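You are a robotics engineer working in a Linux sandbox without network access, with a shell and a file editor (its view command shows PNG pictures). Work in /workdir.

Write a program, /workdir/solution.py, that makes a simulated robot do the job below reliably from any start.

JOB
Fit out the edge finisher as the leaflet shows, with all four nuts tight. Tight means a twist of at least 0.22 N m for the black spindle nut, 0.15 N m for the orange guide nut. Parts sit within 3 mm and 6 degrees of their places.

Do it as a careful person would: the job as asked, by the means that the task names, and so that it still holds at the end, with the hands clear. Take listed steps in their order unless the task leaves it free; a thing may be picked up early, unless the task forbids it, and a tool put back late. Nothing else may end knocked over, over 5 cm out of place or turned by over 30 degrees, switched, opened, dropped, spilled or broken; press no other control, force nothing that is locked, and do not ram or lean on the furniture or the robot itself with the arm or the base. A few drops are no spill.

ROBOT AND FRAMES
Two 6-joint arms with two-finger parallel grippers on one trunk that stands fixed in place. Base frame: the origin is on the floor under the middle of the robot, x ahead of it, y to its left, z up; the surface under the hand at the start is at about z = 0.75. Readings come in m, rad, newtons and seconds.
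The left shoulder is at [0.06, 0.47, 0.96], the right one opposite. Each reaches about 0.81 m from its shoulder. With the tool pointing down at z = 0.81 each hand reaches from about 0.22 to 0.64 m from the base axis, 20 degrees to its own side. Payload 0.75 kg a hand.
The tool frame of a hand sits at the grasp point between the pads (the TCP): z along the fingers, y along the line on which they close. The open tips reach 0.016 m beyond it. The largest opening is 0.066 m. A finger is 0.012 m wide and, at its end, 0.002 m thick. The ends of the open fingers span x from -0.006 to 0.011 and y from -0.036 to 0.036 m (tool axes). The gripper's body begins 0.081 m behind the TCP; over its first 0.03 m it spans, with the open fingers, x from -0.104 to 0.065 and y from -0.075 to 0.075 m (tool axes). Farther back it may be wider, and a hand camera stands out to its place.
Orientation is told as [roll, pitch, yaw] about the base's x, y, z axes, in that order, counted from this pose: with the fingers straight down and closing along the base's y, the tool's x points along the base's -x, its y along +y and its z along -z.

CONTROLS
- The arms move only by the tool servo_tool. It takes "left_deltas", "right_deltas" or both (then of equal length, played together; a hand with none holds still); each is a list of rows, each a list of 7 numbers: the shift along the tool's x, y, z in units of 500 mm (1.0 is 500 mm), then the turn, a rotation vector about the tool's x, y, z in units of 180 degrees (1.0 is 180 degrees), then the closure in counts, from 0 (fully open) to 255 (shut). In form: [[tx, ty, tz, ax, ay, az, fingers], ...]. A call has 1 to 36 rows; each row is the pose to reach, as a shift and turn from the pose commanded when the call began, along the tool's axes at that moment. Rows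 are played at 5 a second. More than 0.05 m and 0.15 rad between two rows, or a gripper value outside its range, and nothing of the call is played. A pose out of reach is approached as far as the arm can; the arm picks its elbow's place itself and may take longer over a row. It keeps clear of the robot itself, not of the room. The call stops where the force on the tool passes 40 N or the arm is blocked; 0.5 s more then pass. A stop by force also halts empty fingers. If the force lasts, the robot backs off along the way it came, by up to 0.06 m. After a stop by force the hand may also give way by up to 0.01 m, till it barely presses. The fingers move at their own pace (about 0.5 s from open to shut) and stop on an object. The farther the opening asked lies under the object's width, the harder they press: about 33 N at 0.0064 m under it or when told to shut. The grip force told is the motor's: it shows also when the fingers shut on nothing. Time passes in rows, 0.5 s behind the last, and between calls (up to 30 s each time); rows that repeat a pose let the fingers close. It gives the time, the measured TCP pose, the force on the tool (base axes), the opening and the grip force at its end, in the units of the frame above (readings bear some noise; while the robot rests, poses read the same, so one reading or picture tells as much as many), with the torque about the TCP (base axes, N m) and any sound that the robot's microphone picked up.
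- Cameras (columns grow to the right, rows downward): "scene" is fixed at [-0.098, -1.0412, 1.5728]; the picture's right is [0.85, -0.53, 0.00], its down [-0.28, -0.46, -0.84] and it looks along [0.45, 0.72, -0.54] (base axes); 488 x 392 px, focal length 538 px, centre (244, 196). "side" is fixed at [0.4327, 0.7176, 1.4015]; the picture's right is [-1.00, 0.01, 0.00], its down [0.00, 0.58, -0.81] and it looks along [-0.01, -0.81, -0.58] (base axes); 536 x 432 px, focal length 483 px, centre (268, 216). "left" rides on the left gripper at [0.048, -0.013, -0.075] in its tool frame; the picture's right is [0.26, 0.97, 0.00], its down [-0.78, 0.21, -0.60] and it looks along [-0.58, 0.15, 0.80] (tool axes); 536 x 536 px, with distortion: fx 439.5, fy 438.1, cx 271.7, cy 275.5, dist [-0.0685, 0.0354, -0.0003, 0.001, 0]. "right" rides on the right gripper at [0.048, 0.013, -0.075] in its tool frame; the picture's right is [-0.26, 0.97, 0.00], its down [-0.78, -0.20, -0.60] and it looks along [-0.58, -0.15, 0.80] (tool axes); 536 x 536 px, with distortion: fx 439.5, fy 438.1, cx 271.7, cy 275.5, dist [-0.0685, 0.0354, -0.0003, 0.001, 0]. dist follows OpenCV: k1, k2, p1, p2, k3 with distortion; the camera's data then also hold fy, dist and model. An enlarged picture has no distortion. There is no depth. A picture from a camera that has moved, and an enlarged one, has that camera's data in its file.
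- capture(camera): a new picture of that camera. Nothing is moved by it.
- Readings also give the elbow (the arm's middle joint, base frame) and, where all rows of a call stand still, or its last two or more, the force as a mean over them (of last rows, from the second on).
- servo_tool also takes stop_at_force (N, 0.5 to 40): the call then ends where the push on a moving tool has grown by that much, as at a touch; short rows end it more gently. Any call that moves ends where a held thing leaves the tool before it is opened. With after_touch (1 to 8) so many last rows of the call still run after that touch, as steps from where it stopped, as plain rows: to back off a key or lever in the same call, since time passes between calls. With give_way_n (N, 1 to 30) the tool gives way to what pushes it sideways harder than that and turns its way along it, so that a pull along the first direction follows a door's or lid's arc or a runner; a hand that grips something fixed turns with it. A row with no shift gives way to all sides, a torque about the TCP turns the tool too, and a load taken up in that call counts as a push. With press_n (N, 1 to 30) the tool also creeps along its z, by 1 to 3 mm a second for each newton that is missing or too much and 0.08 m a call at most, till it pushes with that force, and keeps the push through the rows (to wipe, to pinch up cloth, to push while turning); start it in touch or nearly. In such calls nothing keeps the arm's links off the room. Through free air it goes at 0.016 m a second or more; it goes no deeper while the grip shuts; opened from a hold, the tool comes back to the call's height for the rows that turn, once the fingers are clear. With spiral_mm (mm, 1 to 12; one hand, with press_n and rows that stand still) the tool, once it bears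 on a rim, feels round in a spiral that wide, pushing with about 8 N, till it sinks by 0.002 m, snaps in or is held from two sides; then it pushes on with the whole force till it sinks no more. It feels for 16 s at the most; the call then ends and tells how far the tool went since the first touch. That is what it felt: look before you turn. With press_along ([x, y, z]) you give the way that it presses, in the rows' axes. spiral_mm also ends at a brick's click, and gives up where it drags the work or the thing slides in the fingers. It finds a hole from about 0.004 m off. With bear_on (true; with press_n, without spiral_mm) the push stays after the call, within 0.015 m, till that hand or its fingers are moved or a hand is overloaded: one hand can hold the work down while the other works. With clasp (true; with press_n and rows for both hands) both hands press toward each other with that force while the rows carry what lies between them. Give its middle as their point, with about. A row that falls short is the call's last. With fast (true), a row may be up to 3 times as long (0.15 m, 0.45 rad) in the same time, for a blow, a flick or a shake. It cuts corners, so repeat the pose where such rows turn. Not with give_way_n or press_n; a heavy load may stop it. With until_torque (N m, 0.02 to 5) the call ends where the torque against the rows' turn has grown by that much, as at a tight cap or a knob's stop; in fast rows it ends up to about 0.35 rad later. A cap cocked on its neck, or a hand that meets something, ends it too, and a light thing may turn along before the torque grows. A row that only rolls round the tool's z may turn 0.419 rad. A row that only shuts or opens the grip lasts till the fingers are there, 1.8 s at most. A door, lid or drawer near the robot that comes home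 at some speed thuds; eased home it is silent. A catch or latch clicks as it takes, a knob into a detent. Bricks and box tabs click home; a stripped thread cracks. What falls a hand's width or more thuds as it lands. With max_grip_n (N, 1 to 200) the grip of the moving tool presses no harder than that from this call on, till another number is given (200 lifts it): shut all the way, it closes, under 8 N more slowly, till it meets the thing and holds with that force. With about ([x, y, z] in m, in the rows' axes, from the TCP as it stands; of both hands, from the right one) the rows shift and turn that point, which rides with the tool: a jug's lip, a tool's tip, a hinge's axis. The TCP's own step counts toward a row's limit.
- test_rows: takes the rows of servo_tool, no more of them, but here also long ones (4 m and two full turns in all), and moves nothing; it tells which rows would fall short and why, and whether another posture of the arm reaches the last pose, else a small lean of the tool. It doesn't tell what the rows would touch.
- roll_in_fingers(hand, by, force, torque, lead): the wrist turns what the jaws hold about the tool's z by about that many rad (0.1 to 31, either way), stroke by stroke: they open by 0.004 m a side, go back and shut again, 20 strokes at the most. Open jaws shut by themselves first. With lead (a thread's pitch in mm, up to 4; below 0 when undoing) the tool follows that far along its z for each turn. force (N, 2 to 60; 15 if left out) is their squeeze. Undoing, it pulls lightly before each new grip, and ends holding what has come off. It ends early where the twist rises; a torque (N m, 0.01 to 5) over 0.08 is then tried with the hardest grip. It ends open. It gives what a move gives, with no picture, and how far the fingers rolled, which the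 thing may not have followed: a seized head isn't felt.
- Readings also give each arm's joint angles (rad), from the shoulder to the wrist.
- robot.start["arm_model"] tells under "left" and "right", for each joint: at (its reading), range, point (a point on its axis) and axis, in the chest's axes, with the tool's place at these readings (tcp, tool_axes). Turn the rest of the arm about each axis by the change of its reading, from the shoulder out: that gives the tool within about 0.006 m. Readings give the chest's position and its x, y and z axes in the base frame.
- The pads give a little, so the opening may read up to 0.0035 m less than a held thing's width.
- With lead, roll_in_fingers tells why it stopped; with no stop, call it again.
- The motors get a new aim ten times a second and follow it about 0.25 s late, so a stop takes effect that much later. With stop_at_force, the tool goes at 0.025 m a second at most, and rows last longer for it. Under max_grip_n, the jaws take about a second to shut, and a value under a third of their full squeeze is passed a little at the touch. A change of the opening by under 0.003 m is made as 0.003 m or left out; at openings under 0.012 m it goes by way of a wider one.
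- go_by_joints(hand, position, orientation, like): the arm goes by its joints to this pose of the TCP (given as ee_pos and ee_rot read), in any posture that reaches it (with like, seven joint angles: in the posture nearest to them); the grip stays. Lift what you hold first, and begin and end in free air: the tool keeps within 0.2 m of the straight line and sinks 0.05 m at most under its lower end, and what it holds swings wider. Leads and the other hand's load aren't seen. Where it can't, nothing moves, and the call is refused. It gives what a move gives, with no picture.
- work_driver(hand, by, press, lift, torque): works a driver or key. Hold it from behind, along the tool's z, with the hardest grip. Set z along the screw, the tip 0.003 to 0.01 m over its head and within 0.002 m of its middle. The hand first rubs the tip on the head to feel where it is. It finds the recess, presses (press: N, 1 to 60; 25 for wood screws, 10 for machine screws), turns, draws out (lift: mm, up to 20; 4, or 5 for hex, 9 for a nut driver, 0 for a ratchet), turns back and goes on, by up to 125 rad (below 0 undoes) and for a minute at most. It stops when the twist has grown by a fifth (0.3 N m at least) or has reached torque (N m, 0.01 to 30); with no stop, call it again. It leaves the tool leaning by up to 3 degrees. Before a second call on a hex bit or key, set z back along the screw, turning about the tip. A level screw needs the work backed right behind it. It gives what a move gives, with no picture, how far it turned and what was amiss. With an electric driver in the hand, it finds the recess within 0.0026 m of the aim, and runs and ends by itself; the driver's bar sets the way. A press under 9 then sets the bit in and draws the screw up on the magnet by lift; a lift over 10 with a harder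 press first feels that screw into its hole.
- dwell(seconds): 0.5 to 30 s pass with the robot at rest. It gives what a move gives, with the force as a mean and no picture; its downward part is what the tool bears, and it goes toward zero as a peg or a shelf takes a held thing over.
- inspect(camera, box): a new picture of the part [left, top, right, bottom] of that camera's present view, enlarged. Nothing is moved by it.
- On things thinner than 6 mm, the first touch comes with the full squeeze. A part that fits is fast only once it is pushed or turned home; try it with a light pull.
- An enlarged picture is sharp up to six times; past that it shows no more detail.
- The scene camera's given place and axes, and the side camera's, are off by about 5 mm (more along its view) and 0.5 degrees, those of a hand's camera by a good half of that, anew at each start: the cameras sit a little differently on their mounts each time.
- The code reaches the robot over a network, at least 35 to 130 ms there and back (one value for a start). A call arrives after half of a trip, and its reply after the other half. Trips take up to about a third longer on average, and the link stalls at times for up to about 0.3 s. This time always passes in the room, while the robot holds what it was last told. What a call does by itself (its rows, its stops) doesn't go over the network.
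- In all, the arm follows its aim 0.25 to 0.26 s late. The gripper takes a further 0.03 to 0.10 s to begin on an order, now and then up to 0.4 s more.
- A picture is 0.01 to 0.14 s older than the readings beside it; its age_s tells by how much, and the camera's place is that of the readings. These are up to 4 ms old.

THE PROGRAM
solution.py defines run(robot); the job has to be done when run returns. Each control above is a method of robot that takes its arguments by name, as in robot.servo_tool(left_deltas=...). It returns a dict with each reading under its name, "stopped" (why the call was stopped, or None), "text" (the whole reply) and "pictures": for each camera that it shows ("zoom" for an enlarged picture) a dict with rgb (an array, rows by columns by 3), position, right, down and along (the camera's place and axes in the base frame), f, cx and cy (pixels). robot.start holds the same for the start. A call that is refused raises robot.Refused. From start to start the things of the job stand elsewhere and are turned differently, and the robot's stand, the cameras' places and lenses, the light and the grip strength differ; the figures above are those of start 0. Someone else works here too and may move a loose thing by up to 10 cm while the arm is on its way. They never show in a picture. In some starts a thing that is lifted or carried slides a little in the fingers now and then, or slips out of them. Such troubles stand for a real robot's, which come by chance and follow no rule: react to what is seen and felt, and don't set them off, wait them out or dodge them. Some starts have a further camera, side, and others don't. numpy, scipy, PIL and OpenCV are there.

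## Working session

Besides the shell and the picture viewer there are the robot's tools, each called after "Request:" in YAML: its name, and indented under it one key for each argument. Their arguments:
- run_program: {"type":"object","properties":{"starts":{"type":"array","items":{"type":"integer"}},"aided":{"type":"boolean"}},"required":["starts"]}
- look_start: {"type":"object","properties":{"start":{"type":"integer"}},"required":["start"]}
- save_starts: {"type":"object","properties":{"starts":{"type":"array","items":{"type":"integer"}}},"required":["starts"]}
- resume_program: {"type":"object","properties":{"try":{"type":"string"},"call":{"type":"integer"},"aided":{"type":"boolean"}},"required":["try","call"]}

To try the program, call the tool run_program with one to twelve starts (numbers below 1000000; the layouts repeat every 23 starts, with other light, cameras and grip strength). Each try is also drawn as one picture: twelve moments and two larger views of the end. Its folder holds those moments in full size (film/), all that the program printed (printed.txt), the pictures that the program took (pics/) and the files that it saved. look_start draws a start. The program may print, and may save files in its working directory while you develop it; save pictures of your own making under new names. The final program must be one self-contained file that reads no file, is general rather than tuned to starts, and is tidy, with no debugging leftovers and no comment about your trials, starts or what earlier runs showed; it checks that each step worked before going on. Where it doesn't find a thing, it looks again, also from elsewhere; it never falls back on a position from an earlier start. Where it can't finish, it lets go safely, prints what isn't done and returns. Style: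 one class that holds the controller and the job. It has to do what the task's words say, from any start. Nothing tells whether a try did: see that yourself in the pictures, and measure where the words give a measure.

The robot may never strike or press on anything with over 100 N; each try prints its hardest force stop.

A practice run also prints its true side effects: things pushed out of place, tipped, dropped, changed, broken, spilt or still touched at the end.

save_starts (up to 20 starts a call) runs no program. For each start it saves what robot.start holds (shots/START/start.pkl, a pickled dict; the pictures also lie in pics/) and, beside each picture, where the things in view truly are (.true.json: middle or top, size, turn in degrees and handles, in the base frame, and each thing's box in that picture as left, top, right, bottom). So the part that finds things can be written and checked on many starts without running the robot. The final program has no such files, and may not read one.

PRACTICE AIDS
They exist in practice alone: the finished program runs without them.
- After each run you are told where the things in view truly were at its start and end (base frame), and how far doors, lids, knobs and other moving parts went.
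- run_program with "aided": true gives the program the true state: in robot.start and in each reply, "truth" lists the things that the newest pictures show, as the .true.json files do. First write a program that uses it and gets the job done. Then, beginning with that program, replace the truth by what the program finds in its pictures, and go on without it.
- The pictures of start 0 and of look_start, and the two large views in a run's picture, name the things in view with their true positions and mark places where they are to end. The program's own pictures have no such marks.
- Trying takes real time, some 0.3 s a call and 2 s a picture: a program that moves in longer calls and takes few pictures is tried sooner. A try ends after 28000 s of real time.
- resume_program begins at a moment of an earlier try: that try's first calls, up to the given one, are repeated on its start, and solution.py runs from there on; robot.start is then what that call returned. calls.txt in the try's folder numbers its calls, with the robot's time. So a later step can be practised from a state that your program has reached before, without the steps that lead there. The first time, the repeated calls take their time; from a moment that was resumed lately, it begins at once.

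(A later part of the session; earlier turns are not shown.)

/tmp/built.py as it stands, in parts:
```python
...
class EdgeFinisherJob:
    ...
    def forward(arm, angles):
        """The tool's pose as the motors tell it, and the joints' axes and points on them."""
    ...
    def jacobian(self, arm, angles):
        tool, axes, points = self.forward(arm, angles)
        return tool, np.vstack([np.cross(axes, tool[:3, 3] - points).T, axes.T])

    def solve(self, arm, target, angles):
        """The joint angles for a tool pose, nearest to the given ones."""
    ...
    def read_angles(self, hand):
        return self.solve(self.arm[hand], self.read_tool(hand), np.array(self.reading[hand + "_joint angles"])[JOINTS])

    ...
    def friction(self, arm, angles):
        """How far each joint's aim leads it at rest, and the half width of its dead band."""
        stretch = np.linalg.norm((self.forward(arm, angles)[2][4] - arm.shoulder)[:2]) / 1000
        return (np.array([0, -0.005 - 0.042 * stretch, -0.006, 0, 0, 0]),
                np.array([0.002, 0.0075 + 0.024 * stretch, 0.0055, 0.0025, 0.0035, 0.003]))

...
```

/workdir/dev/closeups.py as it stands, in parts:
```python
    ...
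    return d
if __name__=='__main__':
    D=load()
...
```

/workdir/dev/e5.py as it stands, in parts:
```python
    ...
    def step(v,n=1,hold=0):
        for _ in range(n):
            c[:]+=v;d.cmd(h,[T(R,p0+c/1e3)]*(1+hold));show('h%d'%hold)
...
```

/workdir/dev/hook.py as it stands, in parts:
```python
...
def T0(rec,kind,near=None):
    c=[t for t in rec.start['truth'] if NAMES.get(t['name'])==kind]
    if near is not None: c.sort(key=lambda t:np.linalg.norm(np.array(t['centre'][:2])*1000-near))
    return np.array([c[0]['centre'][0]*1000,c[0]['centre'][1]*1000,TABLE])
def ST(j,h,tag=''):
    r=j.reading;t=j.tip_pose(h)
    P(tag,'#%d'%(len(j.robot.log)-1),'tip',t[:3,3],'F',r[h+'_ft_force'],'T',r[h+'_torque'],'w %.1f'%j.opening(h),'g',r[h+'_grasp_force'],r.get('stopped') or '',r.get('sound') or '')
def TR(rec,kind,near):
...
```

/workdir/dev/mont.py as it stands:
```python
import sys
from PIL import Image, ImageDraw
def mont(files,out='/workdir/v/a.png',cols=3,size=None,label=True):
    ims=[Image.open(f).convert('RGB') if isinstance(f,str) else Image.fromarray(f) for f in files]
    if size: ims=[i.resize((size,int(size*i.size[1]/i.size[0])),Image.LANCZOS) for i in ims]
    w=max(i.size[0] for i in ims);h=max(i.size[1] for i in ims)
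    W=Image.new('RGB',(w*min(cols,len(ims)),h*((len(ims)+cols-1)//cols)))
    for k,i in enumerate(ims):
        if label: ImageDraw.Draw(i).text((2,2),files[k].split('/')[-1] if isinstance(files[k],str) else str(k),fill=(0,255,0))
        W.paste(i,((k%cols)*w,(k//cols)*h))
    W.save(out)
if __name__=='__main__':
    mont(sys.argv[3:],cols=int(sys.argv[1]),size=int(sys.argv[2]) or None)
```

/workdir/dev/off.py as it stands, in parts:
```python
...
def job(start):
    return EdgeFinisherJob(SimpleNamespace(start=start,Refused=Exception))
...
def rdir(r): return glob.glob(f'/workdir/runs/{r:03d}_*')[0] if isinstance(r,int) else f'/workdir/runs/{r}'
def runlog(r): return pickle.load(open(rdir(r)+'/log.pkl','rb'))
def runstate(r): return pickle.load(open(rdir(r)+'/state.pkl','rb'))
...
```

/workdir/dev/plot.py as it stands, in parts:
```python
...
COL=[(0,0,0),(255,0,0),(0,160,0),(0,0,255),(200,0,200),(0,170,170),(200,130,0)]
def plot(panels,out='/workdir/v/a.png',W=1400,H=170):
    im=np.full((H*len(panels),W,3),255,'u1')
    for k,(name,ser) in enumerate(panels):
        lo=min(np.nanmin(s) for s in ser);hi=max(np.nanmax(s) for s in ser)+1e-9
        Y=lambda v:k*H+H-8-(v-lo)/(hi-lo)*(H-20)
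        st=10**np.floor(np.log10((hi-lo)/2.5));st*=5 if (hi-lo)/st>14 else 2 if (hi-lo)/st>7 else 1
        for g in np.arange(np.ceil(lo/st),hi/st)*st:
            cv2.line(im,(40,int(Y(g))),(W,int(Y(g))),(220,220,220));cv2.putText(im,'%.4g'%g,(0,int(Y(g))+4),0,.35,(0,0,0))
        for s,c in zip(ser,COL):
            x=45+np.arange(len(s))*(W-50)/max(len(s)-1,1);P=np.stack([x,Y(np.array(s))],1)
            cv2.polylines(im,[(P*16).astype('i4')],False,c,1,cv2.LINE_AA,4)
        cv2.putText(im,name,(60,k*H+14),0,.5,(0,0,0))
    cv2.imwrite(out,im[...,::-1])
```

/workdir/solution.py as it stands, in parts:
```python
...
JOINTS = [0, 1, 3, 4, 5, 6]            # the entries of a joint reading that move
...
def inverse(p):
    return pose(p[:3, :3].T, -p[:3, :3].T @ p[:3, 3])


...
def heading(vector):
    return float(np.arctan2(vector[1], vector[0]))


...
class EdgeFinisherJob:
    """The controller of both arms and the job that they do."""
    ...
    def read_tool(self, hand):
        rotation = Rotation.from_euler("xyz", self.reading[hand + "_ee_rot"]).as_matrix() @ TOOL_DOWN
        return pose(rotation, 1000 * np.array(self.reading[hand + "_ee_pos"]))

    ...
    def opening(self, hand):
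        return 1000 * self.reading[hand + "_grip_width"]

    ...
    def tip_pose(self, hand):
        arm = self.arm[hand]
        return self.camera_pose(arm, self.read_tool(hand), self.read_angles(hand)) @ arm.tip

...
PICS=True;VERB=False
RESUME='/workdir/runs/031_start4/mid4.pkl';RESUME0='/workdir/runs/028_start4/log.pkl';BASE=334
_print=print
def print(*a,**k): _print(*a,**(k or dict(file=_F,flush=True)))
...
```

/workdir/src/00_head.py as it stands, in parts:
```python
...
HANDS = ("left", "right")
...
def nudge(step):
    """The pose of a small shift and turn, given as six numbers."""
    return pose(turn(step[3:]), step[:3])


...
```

```bash
cd /workdir && cut -c1-190 runs/033_start4/o.txt
```

```text
#334 PLAN drum short spindle left lean 0.10 z 17.3 from [ 91. 264.] yaw -0.35 w 61 c 0.1 to [12. 50.  9.] yaw -0.87 c 0.1 
#340    locate d [ 0.2  0.1 -0. ] [0. 0. 0.] share 0.73 at [ 91.2 263.9 -52. ] tilt [ 0. -0.] w 61.0 ([0.537, 0.274, 0.771], -158.0, 0)
#345    sink left 0.5 in 1 F [1.0, -1.0, 2.0] 
#351    check_hold d [ 1.5  0.2 -1.1] [-0.6 -0.3 -0. ] share 0.60 at [ 90.3 264.7 -37. ] tilt [0.3 0.5] w 40.2 ([0.535, 0.275, 0.787], -158.0, 1)
#356    check_hold d [0.5 0.2 0. ] [ 0.2 -0.   0. ] share 0.63 at [12.2 49.4 81.5] tilt [-0.1 -0.3] w 40.2 ([0.456, 0.06, 0.905], 171.0, 1)
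#357    sight [-0.31  0.06  0.11] [-0.   -0.01  0.01]
#362    sink left -1.7 in 4 F [4.0, -4.0, 2.0] [11.9 50.1 65.4]
#364    sink left 0.4 in 1 F [-6.0, 8.0, 1.0] [12.2 49.9 10.4]
#364    let go at [12.2 49.9 10.4] tilt [-0.1 -0.3] F [-6.0, 8.0, 1.0]
#369    gauge d [-0.9 -0.4  0.8] [-0.1 -0.1  0. ] share 0.72 at [11.3 50.5  9.8] tilt [0.  0.1] w 61.1 ([0.457, 0.06, 0.832], 172.0, 0)
SAVED mid5.pkl at call 369
#369 PLAN burnisher long spindle right lean 0.20 z 13.7 from [-109.    9.] yaw 0.00 w 65 c 0.9 to [ 12. -50.   9.] yaw 0.87 c 0.5 
#375    locate d [-0.4  0.3  0.2] [-0.  -0.1 -0.1] share 0.76 at [-109.     9.3  -51.8] tilt [-0.1  0. ] w 65.4 ([0.336, 0.019, 0.766], 171.0, 0)
#382    sink left 0.5 in 4 F [-5.0, -8.0, 3.0] 
#385    check_hold d [-0.3  0.8  1. ] [ 0.3  0.5 -0. ] share 0.80 at [-109.1    9.6  -29.9] tilt [0.8 0.1] w 46.4 ([0.336, 0.019, 0.787], 171.0, 0)
#390    check_hold d [-0.   0.3 -0.1] [-0.   0.2 -0. ] share 0.83 at [ 12.5 -49.4 101.7] tilt [0.  0.3] w 46.4 ([0.457, -0.039, 0.919], -139.0, 0)
#391    sight [0. 0. 0.] [0. 0. 0.]
#402    settle [ 0.1 -0.3 -0.3] in 11
#408    sink left -2.2 in 6 F [5.0, 5.0, 3.0] [ 11.7 -50.3  84.8]
#410    sink left 0.1 in 1 F [1.0, 2.0, 3.0] [ 11.  -50.4  10.1]
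#410    let go at [ 11.  -50.4  10.1] tilt [0.4 0.8] F [1.0, 2.0, 3.0]
#415    gauge d [-1.1  0.3  0.4] [0.1 0.4 0. ] share 0.70 at [ 11.2 -50.6   9.4] tilt [0.4 0.2] w 65.4 ([0.456, -0.04, 0.827], -139.0, 0)
SAVED mid6.pkl at call 415
#415 PLAN spacer long spindle right lean 0.20 z 4.2 from [ -30. -327.] yaw -1.22 w 36 c 1.7 to [ 12. -50.  41.] yaw 0.87 c 0.5 
#420    locate d [-0.4 -0.3  0.1] [ 0.1 -0.1  0. ] share 0.85 at [ -30.3 -326.6  -51.9] tilt [-0.1  0.1] w 36.4 ([0.415, -0.317, 0.756], -12.0, 0)
#429    sink left -1.9 in 3 F [-1.0, -1.0, 3.0] 
#433    check_hold d [-0.2  0.2  0.6] [-0.1  0.1  0. ] share 0.85 at [ -32.1 -327.5  -30.1] tilt [0.6 0.5] w 20.8 ([0.414, -0.318, 0.778], -12.0, 1)
#441    check_hold d [-0.4  0.5 -0.4] [-0.   0.2  0. ] share 0.84 at [ 12.1 -49.7 101.6] tilt [0.6 0.6] w 20.8 ([0.457, -0.039, 0.909], 108.0, 1)
#442    sight [-0.16 -0.27  0.  ] [-0.02 -0.02 -0.01]
#457    sink left -0.1 in 7 F [8.0, 10.0, 0.0] [ 12.3 -50.3  86.9]
#463    sink left -0.1 in 5 F [2.0, 3.0, 3.0] [ 12.8 -49.7  41.9]
#463    let go at [ 12.8 -49.7  41.9] tilt [-0.1  0.3] F [2.0, 3.0, 3.0]
#468    gauge d [-0.6  0.5  0.1] [-0.   0.1 -0.1] share 0.65 at [ 11.5 -50.2  41.1] tilt [0.  0.1] w 36.8 ([0.457, -0.04, 0.849], 109.0, 0)
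SAVED mid7.pkl at call 468
#468 PLAN felt long spindle right lean 0.50 z 7.6 from [ 253. -219.] yaw 0.35 w 72 c 5.3 to [ 12. -50.  53.] yaw 0.87 c 3.1 
#473    locate d [-0.2  0.1 -0.4] [ 0.   0.1 -0. ] share 0.78 at [ 252.4 -219.4  -52.4] tilt [0.1 0. ] w 65.8 ([0.698, -0.209, 0.759], -83.0, 0)
#487    sink left 3.0 in 3 F [11.0, 5.0, -2.0] 
Setback: the fingers do not get down round the felt.
#518 STOCK missing [] weakest [('felt', 2.45), ('collar', 2.58), ('orange nut', 2.6)]
#518 PLAN felt long spindle right lean 0.50 z 7.6 from [ 252. -219.] yaw 0.35 w 72 c 5.3 to [ 12. -50.  53.] yaw 0.87 c 3.1 
#522    locate d [-0.2 -0.  -0.3] [-0.   0.1  0. ] share 0.78 at [ 252.1 -219.3  -52.3] tilt [0.1 0.1] w 65.8 ([0.698, -0.209, 0.759], -83.0, 0)
#541    sink left 15.2 in 8 F [-1.0, 0.0, 1.0] 
Setback: the fingers do not get down round the felt.
#572 STOCK missing [] weakest [('felt', 2.45), ('collar', 2.59), ('orange nut', 2.63)]
#572 PLAN felt long spindle right lean 0.50 z 7.6 from [ 252. -219.] yaw 0.35 w 72 c 5.3 to [ 12. -50.  53.] yaw 0.87 c 3.1 
#576    locate d [-0.3  0.2 -0.3] [ 0.   0.1 -0. ] share 0.82 at [ 252.2 -219.3  -52.3] tilt [0.1 0. ] w 65.8 ([0.698, -0.209, 0.759], -83.0, 0)
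#603    sink left -0.3 in 17 F [6.0, 3.0, 1.0] 
Setback: the fingers missed the felt.
Traceback (most recent call last):
  File "solution.py", line 1592, in run
    try: experiment(job,rec)
         ~~~~~~~~~~^^^^^^^^^
  File "solution.py", line 1681, in experiment
    j.do_step(i)
    ~~~~~~~~~^^^
  File "solution.py", line 1561, in do_step
    raise Setback(f"the {step.kind} could not be fitted to the {step.site}")
<run_path>.Setback: the felt could not be fitted to the long spindle
```

```bash
cd /workdir && cat > dev/dump.py <<'EOF'
from off import *
name,hand,a,b=sys.argv[1],sys.argv[2],int(sys.argv[3]),int(sys.argv[4])
import re
BASE=int(re.findall(r'BASE=(\d+)',open(rdir(name)+'/solution.py').read())[-1])
L=runlog(name);j=EdgeFinisherJob.__new__(EdgeFinisherJob);j.__dict__.update(runstate(name))
for i in range(a-BASE,min(b+1-BASE,len(L))):
    n,k,r=L[i]
    if n!='servo_tool' or hand+'_deltas' not in k: print(i+BASE,n);continue
    j.reading=r;t=inverse(j.machine)@j.tip_pose(hand);d=np.array(k[hand+'_deltas'])
    Rw=j.read_tool(hand)[:3,:3]
    print(i+BASE,'n',len(d),'cmd',(Rw@d[-1,:3]*500).round(1),(d[-1,3:6]*180).round(1),int(d[-1,6]),'tip',t[:3,3].round(1),'lean %.2f yaw %.2f'%(np.arccos(-t[2,2]),heading(-t[:,0])),'F',np.round(r[hand+'_ft_force']),'T',r[hand+'_torque'],'w %.1f'%j.opening(hand),'q',np.array(r[hand+'_joint angles'])[JOINTS],r.get('stopped') or '')
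EOF
cd dev; python3 dump.py 033_start4 right 469 488; python3 dump.py 033_start4 right 523 542;  python3 dump.py 033_start4 right 577 606
```

```text
469 n 3 cmd [ 1.2  1.3 44.5] [-0.  -0.6 -0.1] 0 tip [ 13.8 -49.3 110.3] lean 0.20 yaw 0.88 F [ 1.  0. -4.] T [0.1, -0.14, -0.02] w 65.8 q [0.81 0.75 0.87 0.04 1.33 0.  ] 
470 n 11 cmd [ 144.7 -259.6 -109. ] [  9.8 -15.9  28.4] 0 tip [ 256.6 -216.    21.8] lean 0.51 yaw 0.35 F [-15.  -6.   1.] T [0.08, -0.09, 0.0] w 65.8 q [0.38 1.11 0.55 0.01 0.99 0.12] 
471 n 4 cmd [ -1.9  -2.7 -42.6] [0.3 0.5 0. ] 0 tip [ 256.5 -218.8  -18.2] lean 0.50 yaw 0.34 F [-9. -3.  1.] T [-0.01, -0.2, -0.02] w 65.8 q [0.38 1.15 0.59 0.01 0.91 0.12] 
472 dwell
473 inspect
474 n 2 cmd [-2.   1.7 -9.5] [ 0.1  0.2 -0.4] 0 tip [ 254.2 -219.8  -30.4] lean 0.49 yaw 0.35 F [-15.  -7.   2.] T [0.1, -0.14, -0.02] w 65.8 q [ 0.38  1.17  0.6  -0.    0.89  0.12] 
475 n 2 cmd [1.3 1.4 3.8] [0. 0. 0.] 0 tip [ 255.8 -219.3  -28.1] lean 0.49 yaw 0.35 F [-15.  -6.   2.] T [0.08, -0.12, -0.01] w 65.8 q [ 0.38  1.18  0.57 -0.    0.91  0.12] 
476 n 2 cmd [0.5 1.1 2.8] [0. 0. 0.] 0 tip [ 255.7 -219.3  -25.6] lean 0.49 yaw 0.35 F [-15.  -7.   2.] T [0.07, -0.12, 0.0] w 65.8 q [ 0.38  1.18  0.56 -0.    0.92  0.12] 
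477 n 2 cmd [-1.   0.5 -1.1] [0. 0. 0.] 0 tip [ 255.7 -218.1  -25.5] lean 0.49 yaw 0.35 F [ 3. -0.  2.] T [-0.04, 0.19, -0.02] w 65.8 q [ 0.39  1.18  0.56 -0.    0.92  0.13] 
478 n 2 cmd [-0.3  0.1  0.5] [0. 0. 0.] 0 tip [ 253.4 -219.   -31.8] lean 0.48 yaw 0.35 F [7. 2. 2.] T [-0.04, 0.17, 0.0] w 65.8 q [ 0.39  1.18  0.58 -0.    0.91  0.13] 
479 n 2 cmd [ 1.1 -0.5  1.6] [0. 0. 0.] 0 tip [ 252.5 -218.9  -32. ] lean 0.48 yaw 0.35 F [-11.  -5.  -0.] T [0.06, -0.14, -0.02] w 65.8 q [ 0.39  1.18  0.58 -0.    0.92  0.13] 
480 n 2 cmd [ 1.3 -0.9 -0.8] [0. 0. 0.] 0 tip [ 256.  -217.6  -25.3] lean 0.49 yaw 0.35 F [-15.  -5.   2.] T [0.08, -0.15, 0.01] w 65.8 q [ 0.39  1.18  0.56 -0.01  0.93  0.13] 
481 n 2 cmd [-0.1 -0.4  0.9] [0. 0. 0.] 0 tip [ 255.8 -217.6  -25.4] lean 0.49 yaw 0.35 F [-3. -1.  2.] T [-0.04, 0.02, 0.0] w 65.8 q [ 0.39  1.18  0.56 -0.01  0.93  0.13] 
482 n 2 cmd [-0.1 -0.5  0.9] [0. 0. 0.] 0 tip [ 255.8 -217.7  -25.6] lean 0.49 yaw 0.35 F [-0. -0.  1.] T [-0.01, -0.08, 0.01] w 65.8 q [ 0.39  1.18  0.56 -0.01  0.93  0.13] 
483 n 2 cmd [-0.1 -0.5  3.2] [0. 0. 0.] 0 tip [ 255.3 -218.7  -26.1] lean 0.49 yaw 0.35 F [ 0.  2. -0.] T [0.03, -0.17, 0.0] w 65.8 q [ 0.38  1.18  0.56 -0.    0.93  0.12] 
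484 n 4 cmd [3.7 1.4 7.4] [-0.6 -2.2 -0. ] 0 tip [ 256.3 -217.2  -32.7] lean 0.51 yaw 0.36 F [13.  6. -1.] T [-0.09, 0.17, 0.02] w 65.8 q [0.38 1.18 0.59 0.01 0.88 0.1 ] 
485 n 2 cmd [-0.7 -2.   0.9] [0. 0. 0.] 0 tip [ 252.5 -220.2  -41.8] lean 0.49 yaw 0.36 F [18.  7. -4.] T [-0.09, 0.15, -0.03] w 65.8 q [0.38 1.18 0.62 0.02 0.87 0.1 ] 
486 n 2 cmd [-1.3  2.5 -9. ] [0. 0. 0.] 0 tip [ 254.  -219.5  -41. ] lean 0.50 yaw 0.35 F [ 3.  1. -1.] T [-0.06, 0.17, 0.0] w 65.8 q [0.38 1.18 0.62 0.02 0.86 0.1 ] 
487 n 2 cmd [-0.4  0.5 -4.8] [0. 0. 0.] 0 tip [ 255.6 -218.7  -41.4] lean 0.51 yaw 0.36 F [11.  5. -2.] T [-0.03, 0.19, 0.02] w 65.8 q [0.38 1.18 0.63 0.02 0.84 0.1 ] 
488 n 8 cmd [ -1.9   0.1 145.6] [-0.6 -1.5 -0.6] 0 tip [ 251.8 -218.6   86.3] lean 0.51 yaw 0.35 F [ 5.  2. -4.] T [0.01, -0.13, -0.02] w 65.8 q [0.38 1.03 0.48 0.01 1.13 0.1 ] 
523 n 2 cmd [-1.6 -2.8  2.6] [-0.2 -0.3 -0. ] 0 tip [ 252.3 -219.1  -37.6] lean 0.48 yaw 0.35 F [14.  7. -2.] T [-0.11, 0.14, -0.01] w 65.8 q [0.38 1.18 0.6  0.   0.89 0.12] 
524 n 3 cmd [ 2.3  0.6 10.5] [-0.3 -1.   0. ] 0 tip [ 252.1 -220.1  -38. ] lean 0.48 yaw 0.35 F [ 8.  3. -4.] T [-0.01, -0.07, -0.03] w 65.8 q [0.38 1.18 0.61 0.   0.89 0.12] 
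525 n 3 cmd [ 3.5  1.9 13.9] [-0.3 -1.1  0. ] 0 tip [ 257.  -219.   -24.6] lean 0.51 yaw 0.35 F [ 0. -1. -4.] T [0.03, -0.15, -0.05] w 65.8 q [0.38 1.16 0.6  0.01 0.89 0.11] 
526 n 2 cmd [-2.6  0.6 -4. ] [0. 0. 0.] 0 tip [ 256.2 -219.4  -24. ] lean 0.51 yaw 0.35 F [18.  7. -4.] T [-0.09, 0.17, 0.01] w 65.8 q [0.38 1.15 0.63 0.01 0.86 0.11] 
527 n 2 cmd [-1.1  1.2 -2.2] [0. 0. 0.] 0 tip [ 256.4 -219.   -24.9] lean 0.51 yaw 0.35 F [17.  6. -3.] T [-0.01, 0.18, -0.01] w 65.8 q [0.38 1.14 0.64 0.01 0.86 0.11] 
528 n 2 cmd [-1.6  0.6 -2.1] [0. 0. 0.] 0 tip [ 253.7 -218.8  -27.2] lean 0.51 yaw 0.35 F [18.  7. -4.] T [-0.04, 0.19, 0.04] w 65.8 q [0.38 1.13 0.67 0.01 0.84 0.11] 
529 n 2 cmd [-0.7 -0.4 -5.1] [0. 0. 0.] 0 tip [ 251.4 -218.2  -32.7] lean 0.51 yaw 0.35 F [17.  5. -4.] T [-0.04, 0.21, 0.0] w 65.8 q [0.38 1.13 0.69 0.01 0.82 0.12] 
530 n 2 cmd [ 1.7 -1.6 -2.4] [0. 0. 0.] 0 tip [ 252.2 -218.   -31.5] lean 0.52 yaw 0.35 F [-3. -1. -3.] T [0.02, -0.12, 0.0] w 65.8 q [0.38 1.13 0.69 0.01 0.82 0.12] 
531 n 2 cmd [ 1.3 -0.7 -0.5] [0. 0. 0.] 0 tip [ 254.3 -217.6  -27.7] lean 0.52 yaw 0.35 F [-6. -3. -2.] T [0.06, -0.17, -0.02] w 65.8 q [0.38 1.13 0.68 0.01 0.82 0.11] 
532 n 2 cmd [ 0.4 -0.6  0.7] [0. 0. 0.] 0 tip [ 254.8 -217.8  -26.6] lean 0.52 yaw 0.35 F [-5. -2. -2.] T [0.02, -0.16, -0.02] w 65.8 q [0.38 1.13 0.67 0.01 0.83 0.11] 
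533 n 3 cmd [ -2.3  -0.1 -18. ] [0.7 2.  0. ] 0 tip [ 258.3 -218.8  -23.5] lean 0.52 yaw 0.35 F [-14.  -5.   1.] T [0.08, -0.11, 0.02] w 65.8 q [0.38 1.15 0.62 0.   0.86 0.12] 
534 n 2 cmd [-0.3  1.1  6.5] [0. 0. 0.] 0 tip [ 258.3 -219.2  -20.8] lean 0.51 yaw 0.35 F [-12.  -5.   2.] T [0.08, -0.16, 0.0] w 65.8 q [0.38 1.16 0.6  0.   0.89 0.12] 
535 n 2 cmd [0.2 1.5 6.6] [0. 0. 0.] 0 tip [ 258.1 -217.6  -16.8] lean 0.51 yaw 0.35 F [-8. -4.  0.] T [0.09, -0.15, 0.02] w 65.8 q [ 0.38  1.16  0.58 -0.    0.91  0.12] 
536 n 2 cmd [ 1.  -0.6  8.6] [0. 0. 0.] 0 tip [ 257.5 -217.8  -13.9] lean 0.50 yaw 0.35 F [-10.  -5.  -0.] T [0.12, -0.12, -0.04] w 65.8 q [ 0.38  1.16  0.57 -0.    0.93  0.12] 
537 n 2 cmd [-1.2  1.   5.7] [0. 0. 0.] 0 tip [ 257.  -217.9  -13.6] lean 0.50 yaw 0.35 F [ 1.  0. -1.] T [0.08, -0.12, 0.04] w 65.8 q [ 0.38  1.16  0.56 -0.    0.93  0.12] 
538 n 2 cmd [-2.1 -0.2 -0. ] [0. 0. 0.] 0 tip [ 252.2 -218.8  -21.9] lean 0.48 yaw 0.35 F [16.  6. -2.] T [-0.03, 0.2, -0.02] w 65.8 q [ 0.39  1.16  0.59 -0.    0.93  0.13] 
539 n 2 cmd [ 0.8 -1.9 -7.5] [0. 0. 0.] 0 tip [ 252.7 -218.4  -24.7] lean 0.49 yaw 0.35 F [ 9.  4. -2.] T [-0.06, 0.16, 0.0] w 65.8 q [ 0.39  1.16  0.6  -0.    0.91  0.13] 
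540 n 2 cmd [-0.5 -0.8 -7.1] [0. 0. 0.] 0 tip [ 251.3 -218.9  -31.2] lean 0.49 yaw 0.35 F [14.  5. -3.] T [-0.09, 0.17, -0.03] w 65.8 q [ 0.39  1.15  0.63 -0.    0.88  0.13] 
541 n 2 cmd [ -1.   -0.6 -12.8] [0. 0. 0.] 0 tip [ 254.5 -217.3  -29.1] lean 0.51 yaw 0.35 F [-1.  0.  1.] T [-0.06, 0.13, -0.01] w 65.8 q [ 0.39  1.15  0.63 -0.    0.86  0.13] 
542 n 7 cmd [ -0.7   0.4 139.4] [-0.5 -1.9 -0.4] 0 tip [ 251.4 -219.5   81.9] lean 0.51 yaw 0.35 F [ 2.  1. -4.] T [0.03, -0.19, 0.03] w 65.8 q [0.38 1.03 0.49 0.   1.12 0.12] 
577 n 3 cmd [ 4.   2.7 17.5] [-0.4 -2.2  0.4] 0 tip [ 251.3 -221.7  -49.7] lean 0.48 yaw 0.34 F [15.  5. -1.] T [0.03, 0.22, 0.06] w 65.8 q [ 0.38  1.19  0.61 -0.    0.87  0.13] 
578 n 4 cmd [ 3.7  3.4 24.5] [-0.5 -1.4 -0.4] 0 tip [ 253.5 -218.   -28.8] lean 0.50 yaw 0.35 F [16.  6. -3.] T [0.03, -0.15, 0.04] w 65.8 q [ 0.39  1.16  0.62 -0.    0.88  0.13] 
579 n 2 cmd [ 1.  -1.8 -1.2] [0. 0. 0.] 0 tip [ 252.7 -217.6  -29. ] lean 0.49 yaw 0.35 F [ 6.  2. -2.] T [-0.04, 0.0, 0.01] w 65.8 q [0.39 1.16 0.62 0.   0.89 0.12] 
580 n 2 cmd [ 0.7 -1.  -3.7] [0. 0. 0.] 0 tip [ 253.7 -218.9  -28.5] lean 0.49 yaw 0.35 F [-4. -1. -2.] T [-0.07, 0.04, -0.02] w 65.8 q [0.38 1.16 0.62 0.   0.89 0.12] 
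581 n 2 cmd [-0.4  2.1 -0.1] [0. 0. 0.] 0 tip [ 256.7 -217.7  -23.3] lean 0.51 yaw 0.35 F [-8. -3. -1.] T [0.08, -0.18, -0.01] w 65.8 q [0.38 1.16 0.6  0.   0.89 0.12] 
582 n 2 cmd [-1.  -0.1 -0.5] [0. 0. 0.] 0 tip [ 256.8 -217.6  -23. ] lean 0.51 yaw 0.35 F [-1. -0. -0.] T [0.06, 0.02, 0.0] w 65.8 q [0.38 1.16 0.6  0.   0.89 0.12] 
583 n 2 cmd [-0.7 -0.2  1.2] [0. 0. 0.] 0 tip [ 253.7 -218.6  -29.7] lean 0.50 yaw 0.35 F [16.  5. -3.] T [-0.05, 0.17, 0.01] w 65.8 q [0.38 1.16 0.62 0.   0.88 0.12] 
584 n 2 cmd [ 0.8 -0.7  0.4] [0. 0. 0.] 0 tip [ 253.9 -218.5  -29.3] lean 0.50 yaw 0.35 F [-4. -1. -2.] T [0.08, -0.12, 0.03] w 65.8 q [0.38 1.16 0.62 0.   0.88 0.12] 
585 n 2 cmd [0.4 0.2 0.5] [0. 0. 0.] 0 tip [ 254.1 -218.4  -28.4] lean 0.50 yaw 0.35 F [-6. -3. -2.] T [0.07, -0.14, -0.03] w 65.8 q [0.38 1.16 0.62 0.   0.88 0.12] 
586 n 3 cmd [ -3.5  -1.8 -29.5] [0.1 1.4 0.1] 0 tip [ 255.7 -215.9  -35.7] lean 0.51 yaw 0.35 F [-14.  -5.   2.] T [0.05, -0.16, 0.0] w 65.8 q [0.38 1.18 0.61 0.01 0.86 0.11] 
587 n 2 cmd [ 0.9 -1.6  5.7] [0. 0. 0.] 0 tip [ 254.8 -216.5  -35.2] lean 0.50 yaw 0.35 F [-13.  -4.   1.] T [0.06, -0.17, -0.05] w 65.8 q [0.38 1.18 0.6  0.01 0.87 0.11] 
588 n 2 cmd [ 0.8 -1.3  2.5] [0. 0. 0.] 0 tip [ 255.1 -219.1  -35.5] lean 0.50 yaw 0.35 F [-12.  -4.   0.] T [0.02, -0.15, 0.0] w 65.8 q [0.38 1.18 0.6  0.02 0.88 0.11] 
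589 n 2 cmd [-1.   1.9  0. ] [0. 0. 0.] 0 tip [ 255.9 -218.8  -33.8] lean 0.50 yaw 0.35 F [-3. -2.  0.] T [0.0, 0.09, 0.05] w 65.8 q [0.38 1.18 0.59 0.02 0.88 0.11] 
590 n 2 cmd [-0.8  0.6 -1.3] [0. 0. 0.] 0 tip [ 256.  -218.8  -33.8] lean 0.50 yaw 0.35 F [-7. -2.  2.] T [-0.04, 0.02, 0.02] w 65.8 q [0.38 1.18 0.59 0.02 0.88 0.11] 
591 n 2 cmd [0.4 1.1 4.1] [0. 0. 0.] 0 tip [ 256.  -218.9  -31.8] lean 0.50 yaw 0.35 F [-10.  -4.  -0.] T [0.07, -0.12, 0.03] w 65.8 q [0.38 1.18 0.59 0.02 0.89 0.11] 
592 n 2 cmd [-0.1  1.1  3.3] [0. 0. 0.] 0 tip [ 256.5 -218.6  -29.7] lean 0.50 yaw 0.34 F [-11.  -5.   1.] T [0.08, -0.14, -0.02] w 65.8 q [0.38 1.18 0.58 0.02 0.9  0.11] 
593 n 2 cmd [0.4 1.  6.1] [0. 0. 0.] 0 tip [ 255.5 -217.4  -27.4] lean 0.49 yaw 0.34 F [-10.  -4.  -1.] T [0.05, -0.12, 0.0] w 65.8 q [0.38 1.18 0.57 0.01 0.92 0.12] 
594 n 2 cmd [-0.  -1.7 -0.8] [0. 0. 0.] 0 tip [ 255.5 -217.3  -27.2] lean 0.49 yaw 0.34 F [-1.  0. -1.] T [-0.02, 0.0, 0.02] w 65.8 q [0.38 1.18 0.57 0.01 0.92 0.12] 
595 n 2 cmd [ 0.9 -0.3  4.5] [0. 0. 0.] 0 tip [ 254.4 -217.9  -27.7] lean 0.49 yaw 0.34 F [-4. -1. -2.] T [0.05, -0.16, 0.0] w 65.8 q [0.38 1.18 0.57 0.01 0.92 0.12] 
596 n 2 cmd [-0.8 -0.8 -5. ] [0. 0. 0.] 0 tip [ 255.5 -217.5  -27.1] lean 0.49 yaw 0.34 F [ 6.  2. -1.] T [-0.11, 0.14, -0.03] w 65.8 q [0.38 1.18 0.57 0.01 0.92 0.11] 
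597 n 2 cmd [ 0.7 -0.1  4. ] [0. 0. 0.] 0 tip [ 255.  -217.7  -27.3] lean 0.49 yaw 0.34 F [-4. -1. -1.] T [0.06, -0.18, -0.04] w 65.8 q [0.38 1.18 0.57 0.01 0.92 0.11] 
598 n 2 cmd [-0.8 -0.7 -3.3] [0. 0. 0.] 0 tip [ 254.5 -218.   -29.9] lean 0.49 yaw 0.34 F [10.  4. -2.] T [-0.07, 0.17, -0.01] w 65.8 q [0.38 1.18 0.58 0.01 0.91 0.11] 
599 n 2 cmd [-0.4 -0.5 -4.6] [0. 0. 0.] 0 tip [ 254.9 -217.9  -31. ] lean 0.49 yaw 0.35 F [6. 2. 0.] T [-0.11, 0.15, -0.01] w 65.8 q [0.38 1.18 0.58 0.02 0.9  0.11] 
600 n 2 cmd [-0.4 -0.5 -3.1] [0. 0. 0.] 0 tip [ 254.6 -218.5  -33.8] lean 0.49 yaw 0.35 F [ 8.  4. -0.] T [-0.1, 0.19, -0.02] w 65.8 q [0.38 1.18 0.59 0.02 0.89 0.11] 
601 n 2 cmd [-0.5 -0.1 -5. ] [0. 0. 0.] 0 tip [ 254.7 -218.7  -36.6] lean 0.50 yaw 0.35 F [ 8.  4. -0.] T [-0.1, 0.14, 0.0] w 65.8 q [0.38 1.18 0.61 0.02 0.87 0.11] 
602 n 2 cmd [-1.8  1.8 -6.3] [0. 0. 0.] 0 tip [ 254.5 -218.8  -39.6] lean 0.50 yaw 0.35 F [6. 3. 0.] T [-0.03, 0.19, 0.05] w 65.8 q [0.38 1.18 0.62 0.02 0.86 0.11] 
603 n 2 cmd [-0.7  0.  -6.3] [0. 0. 0.] 0 tip [ 253.9 -218.8  -44.6] lean 0.51 yaw 0.35 F [6. 3. 1.] T [-0.02, 0.17, 0.01] w 65.8 q [0.38 1.18 0.64 0.02 0.84 0.11] 
604 n 2 cmd [-0.9 -0.1 -4.4] [0. 0. 0.] 0 tip [ 253.7 -218.6  -46.8] lean 0.51 yaw 0.35 F [5. 1. 1.] T [-0.04, 0.16, -0.02] w 65.8 q [0.38 1.18 0.65 0.02 0.82 0.11] 
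605 n 2 cmd [0.8 0.3 0.9] [0. 0. 0.] 0 tip [ 253.5 -218.6  -47.1] lean 0.51 yaw 0.35 F [-6. -2.  1.] T [0.09, -0.16, 0.02] w 65.8 q [0.38 1.18 0.65 0.02 0.82 0.11] 
606 n 2 cmd [ 1.4 -2.   0.1] [0. 0. 0.] 0 tip [ 254.4 -218.2  -44.8] lean 0.51 yaw 0.35 F [-15.  -6.   2.] T [0.05, -0.15, -0.01] w 65.8 q [0.38 1.18 0.64 0.02 0.83 0.11] 
```

```bash
cd /workdir/dev && cat plot.py && cat > lag.py <<'EOF'
from off import *
def chain():
    a=runlog('028_start4')[:94];b=runlog('031_start4')[1:242];c=runlog('033_start4')[1:]
    return a+b+c
def analyse(L,hand):
    j=job(L[0][2]);arm=j.arm[hand];cmd=j.read_tool(hand);out=[]
    for i,(n,k,r) in enumerate(L):
        if n!='servo_tool' or hand+'_deltas' not in k: continue
        d=np.array(k[hand+'_deltas'])[-1];cmd=cmd@nudge(np.r_[d[:3]*500,d[3:6]*np.pi])
        j.reading=r;q=j.read_angles(hand);aim=j.solve(arm,cmd,q);tool,J=j.jacobian(arm,q)
        tau=J[:3].T@np.array(r[hand+'_ft_force'])/1000+J[3:].T@np.array(r[hand+'_torque'])
        out.append((i,q,aim,tau,len(k[hand+'_deltas']),r[hand+'_grasp_force'],np.linalg.norm(d[3:6])))
    return [np.array(x) for x in zip(*out)]
def scatter(x,y,w=420,h=330,title='',c=None):
    im=np.full((h,w,3),255,'u1');x0,x1=np.percentile(x,[.5,99.5]);y0,y1=np.percentile(y,[.5,99.5])
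    fx=lambda v:int(20+(v-x0)/(x1-x0+1e-12)*(w-40));fy=lambda v:int(h-20-(v-y0)/(y1-y0+1e-12)*(h-50))
    cv2.line(im,(fx(0),0),(fx(0),h),(200,200,200));cv2.line(im,(0,fy(0)),(w,fy(0)),(200,200,200))
    for k,(a,b) in enumerate(zip(x,y)): cv2.circle(im,(fx(a),fy(b)),2,(0,0,255) if c is not None and c[k] else (160,60,0),-1)
    cv2.putText(im,'%s x %.4f..%.4f y %.2f..%.2f'%(title,x0,x1,y0,y1),(4,14),0,.45,(0,0,0));return im
if __name__=='__main__':
    i,q,aim,tau,n,g,rot=analyse(chain(),'right')
    ims=[scatter((aim-q)[:,k],tau[:,k],title='j%d'%k,c=q[:,2]<.72) for k in range(6)]
    cv2.imwrite('/workdir/v/a.png',np.vstack([np.hstack(ims[:3]),np.hstack(ims[3:])]))
EOF
python3 lag.py
```

```text
import numpy as np,cv2
COL=[(0,0,0),(255,0,0),(0,160,0),(0,0,255),(200,0,200),(0,170,170),(200,130,0)]
def plot(panels,out='/workdir/v/a.png',W=1400,H=170):
    im=np.full((H*len(panels),W,3),255,'u1')
    for k,(name,ser) in enumerate(panels):
        lo=min(np.nanmin(s) for s in ser);hi=max(np.nanmax(s) for s in ser)+1e-9
        Y=lambda v:k*H+H-8-(v-lo)/(hi-lo)*(H-20)
        st=10**np.floor(np.log10((hi-lo)/2.5));st*=5 if (hi-lo)/st>14 else 2 if (hi-lo)/st>7 else 1
        for g in np.arange(np.ceil(lo/st),hi/st)*st:
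            cv2.line(im,(40,int(Y(g))),(W,int(Y(g))),(220,220,220));cv2.putText(im,'%.4g'%g,(0,int(Y(g))+4),0,.35,(0,0,0))
        for s,c in zip(ser,COL):
            x=45+np.arange(len(s))*(W-50)/max(len(s)-1,1);P=np.stack([x,Y(np.array(s))],1)
            cv2.polylines(im,[(P*16).astype('i4')],False,c,1,cv2.LINE_AA,4)
        cv2.putText(im,name,(60,k*H+14),0,.5,(0,0,0))
    cv2.imwrite(out,im[...,::-1])
```

View /workdir/v/a.png

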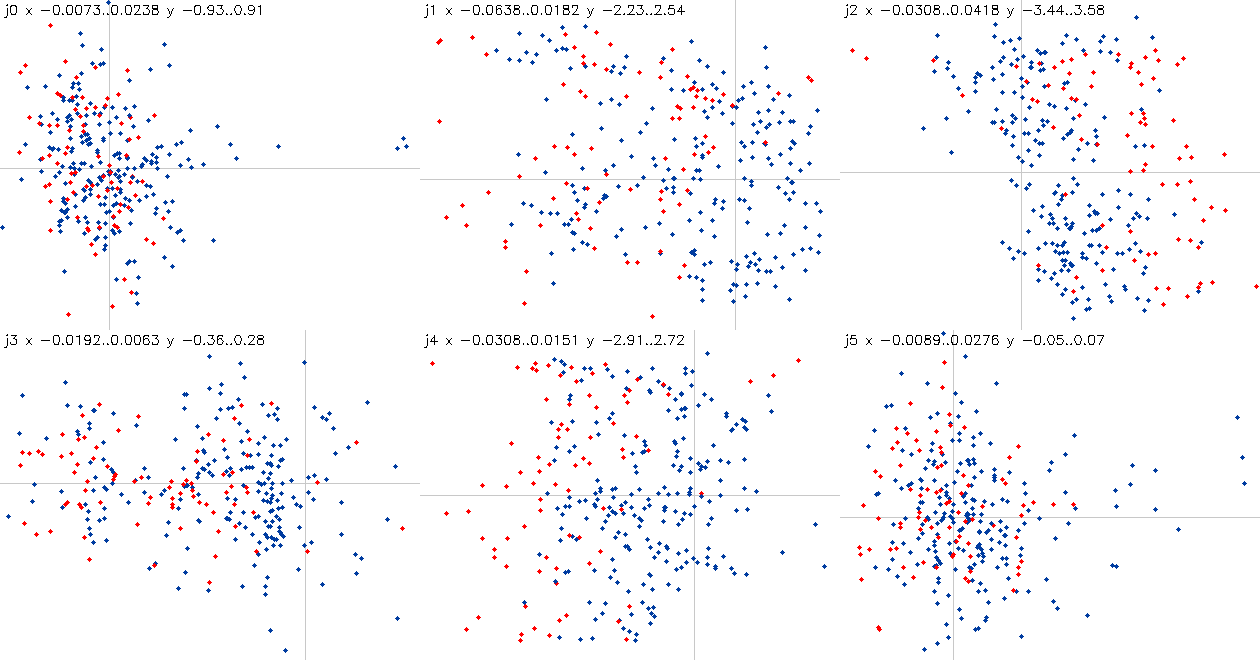

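```bash
cd /workdir/dev && cat > lag2.py <<'EOF'
from lag import *
def steps(L,hand):
    j=job(L[0][2]);arm=j.arm[hand];out=[];prev=L[0][2]
    for i,(n,k,r) in enumerate(L):
        if n=='servo_tool' and hand+'_deltas' in k:
            d=np.array(k[hand+'_deltas']);step=np.r_[d[-1,:3]*500,d[-1,3:6]*np.pi]
            j.reading=prev;q0=j.read_angles(hand);j.reading=r;q1=j.read_angles(hand)
            a0=q0+j.friction(arm,q0)[0];a1=j.solve(arm,j.forward(arm,a0)[0]@nudge(step),a0)
            J=j.jacobian(arm,q1)[1]
            out.append(SimpleNamespace(i=i,q0=q0,q1=q1,da=a1-a0,step=step,n=len(d),J=J,F0=np.array(prev[hand+'_ft_force']),F1=np.array(r[hand+'_ft_force']),T0=np.array(prev[hand+'_torque']),T1=np.array(r[hand+'_torque']),g=r[hand+'_grasp_force']))
        if 'left_ee_pos' in r: prev=r
    return out
if __name__=='__main__':
    S=[s for h in HANDS for s in steps(chain(),h) if s.n==2 and not s.step[3:].any() and s.step.any()]
    dl=np.array([s.da-(s.q1-s.q0) for s in S]);far=np.array([s.q1[2]<.72 for s in S])
    t3=np.array([s.J[:3,:3].T@(s.F1-s.F0)/1000 for s in S])
    tw=np.array([s.J[3:,3:].T@(s.T1-s.T0) for s in S])
    ims=[scatter(dl[:,k],t3[:,k],title='j%d'%k,c=far) for k in range(3)]+[scatter(dl[:,k+3],tw[:,k],title='j%d'%(k+3),c=far) for k in range(3)]
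    da=np.array([s.da for s in S]);dq=np.array([s.q1-s.q0 for s in S])
    ims+=[scatter(da[:,k],dq[:,k]*1000,title='dq j%d'%k,c=far) for k in range(6)]
    cv2.imwrite('/workdir/v/a.png',np.vstack([np.hstack(ims[k:k+3]) for k in range(0,12,3)]))
EOF
python3 lag2.py
```

```text
(no output)
```

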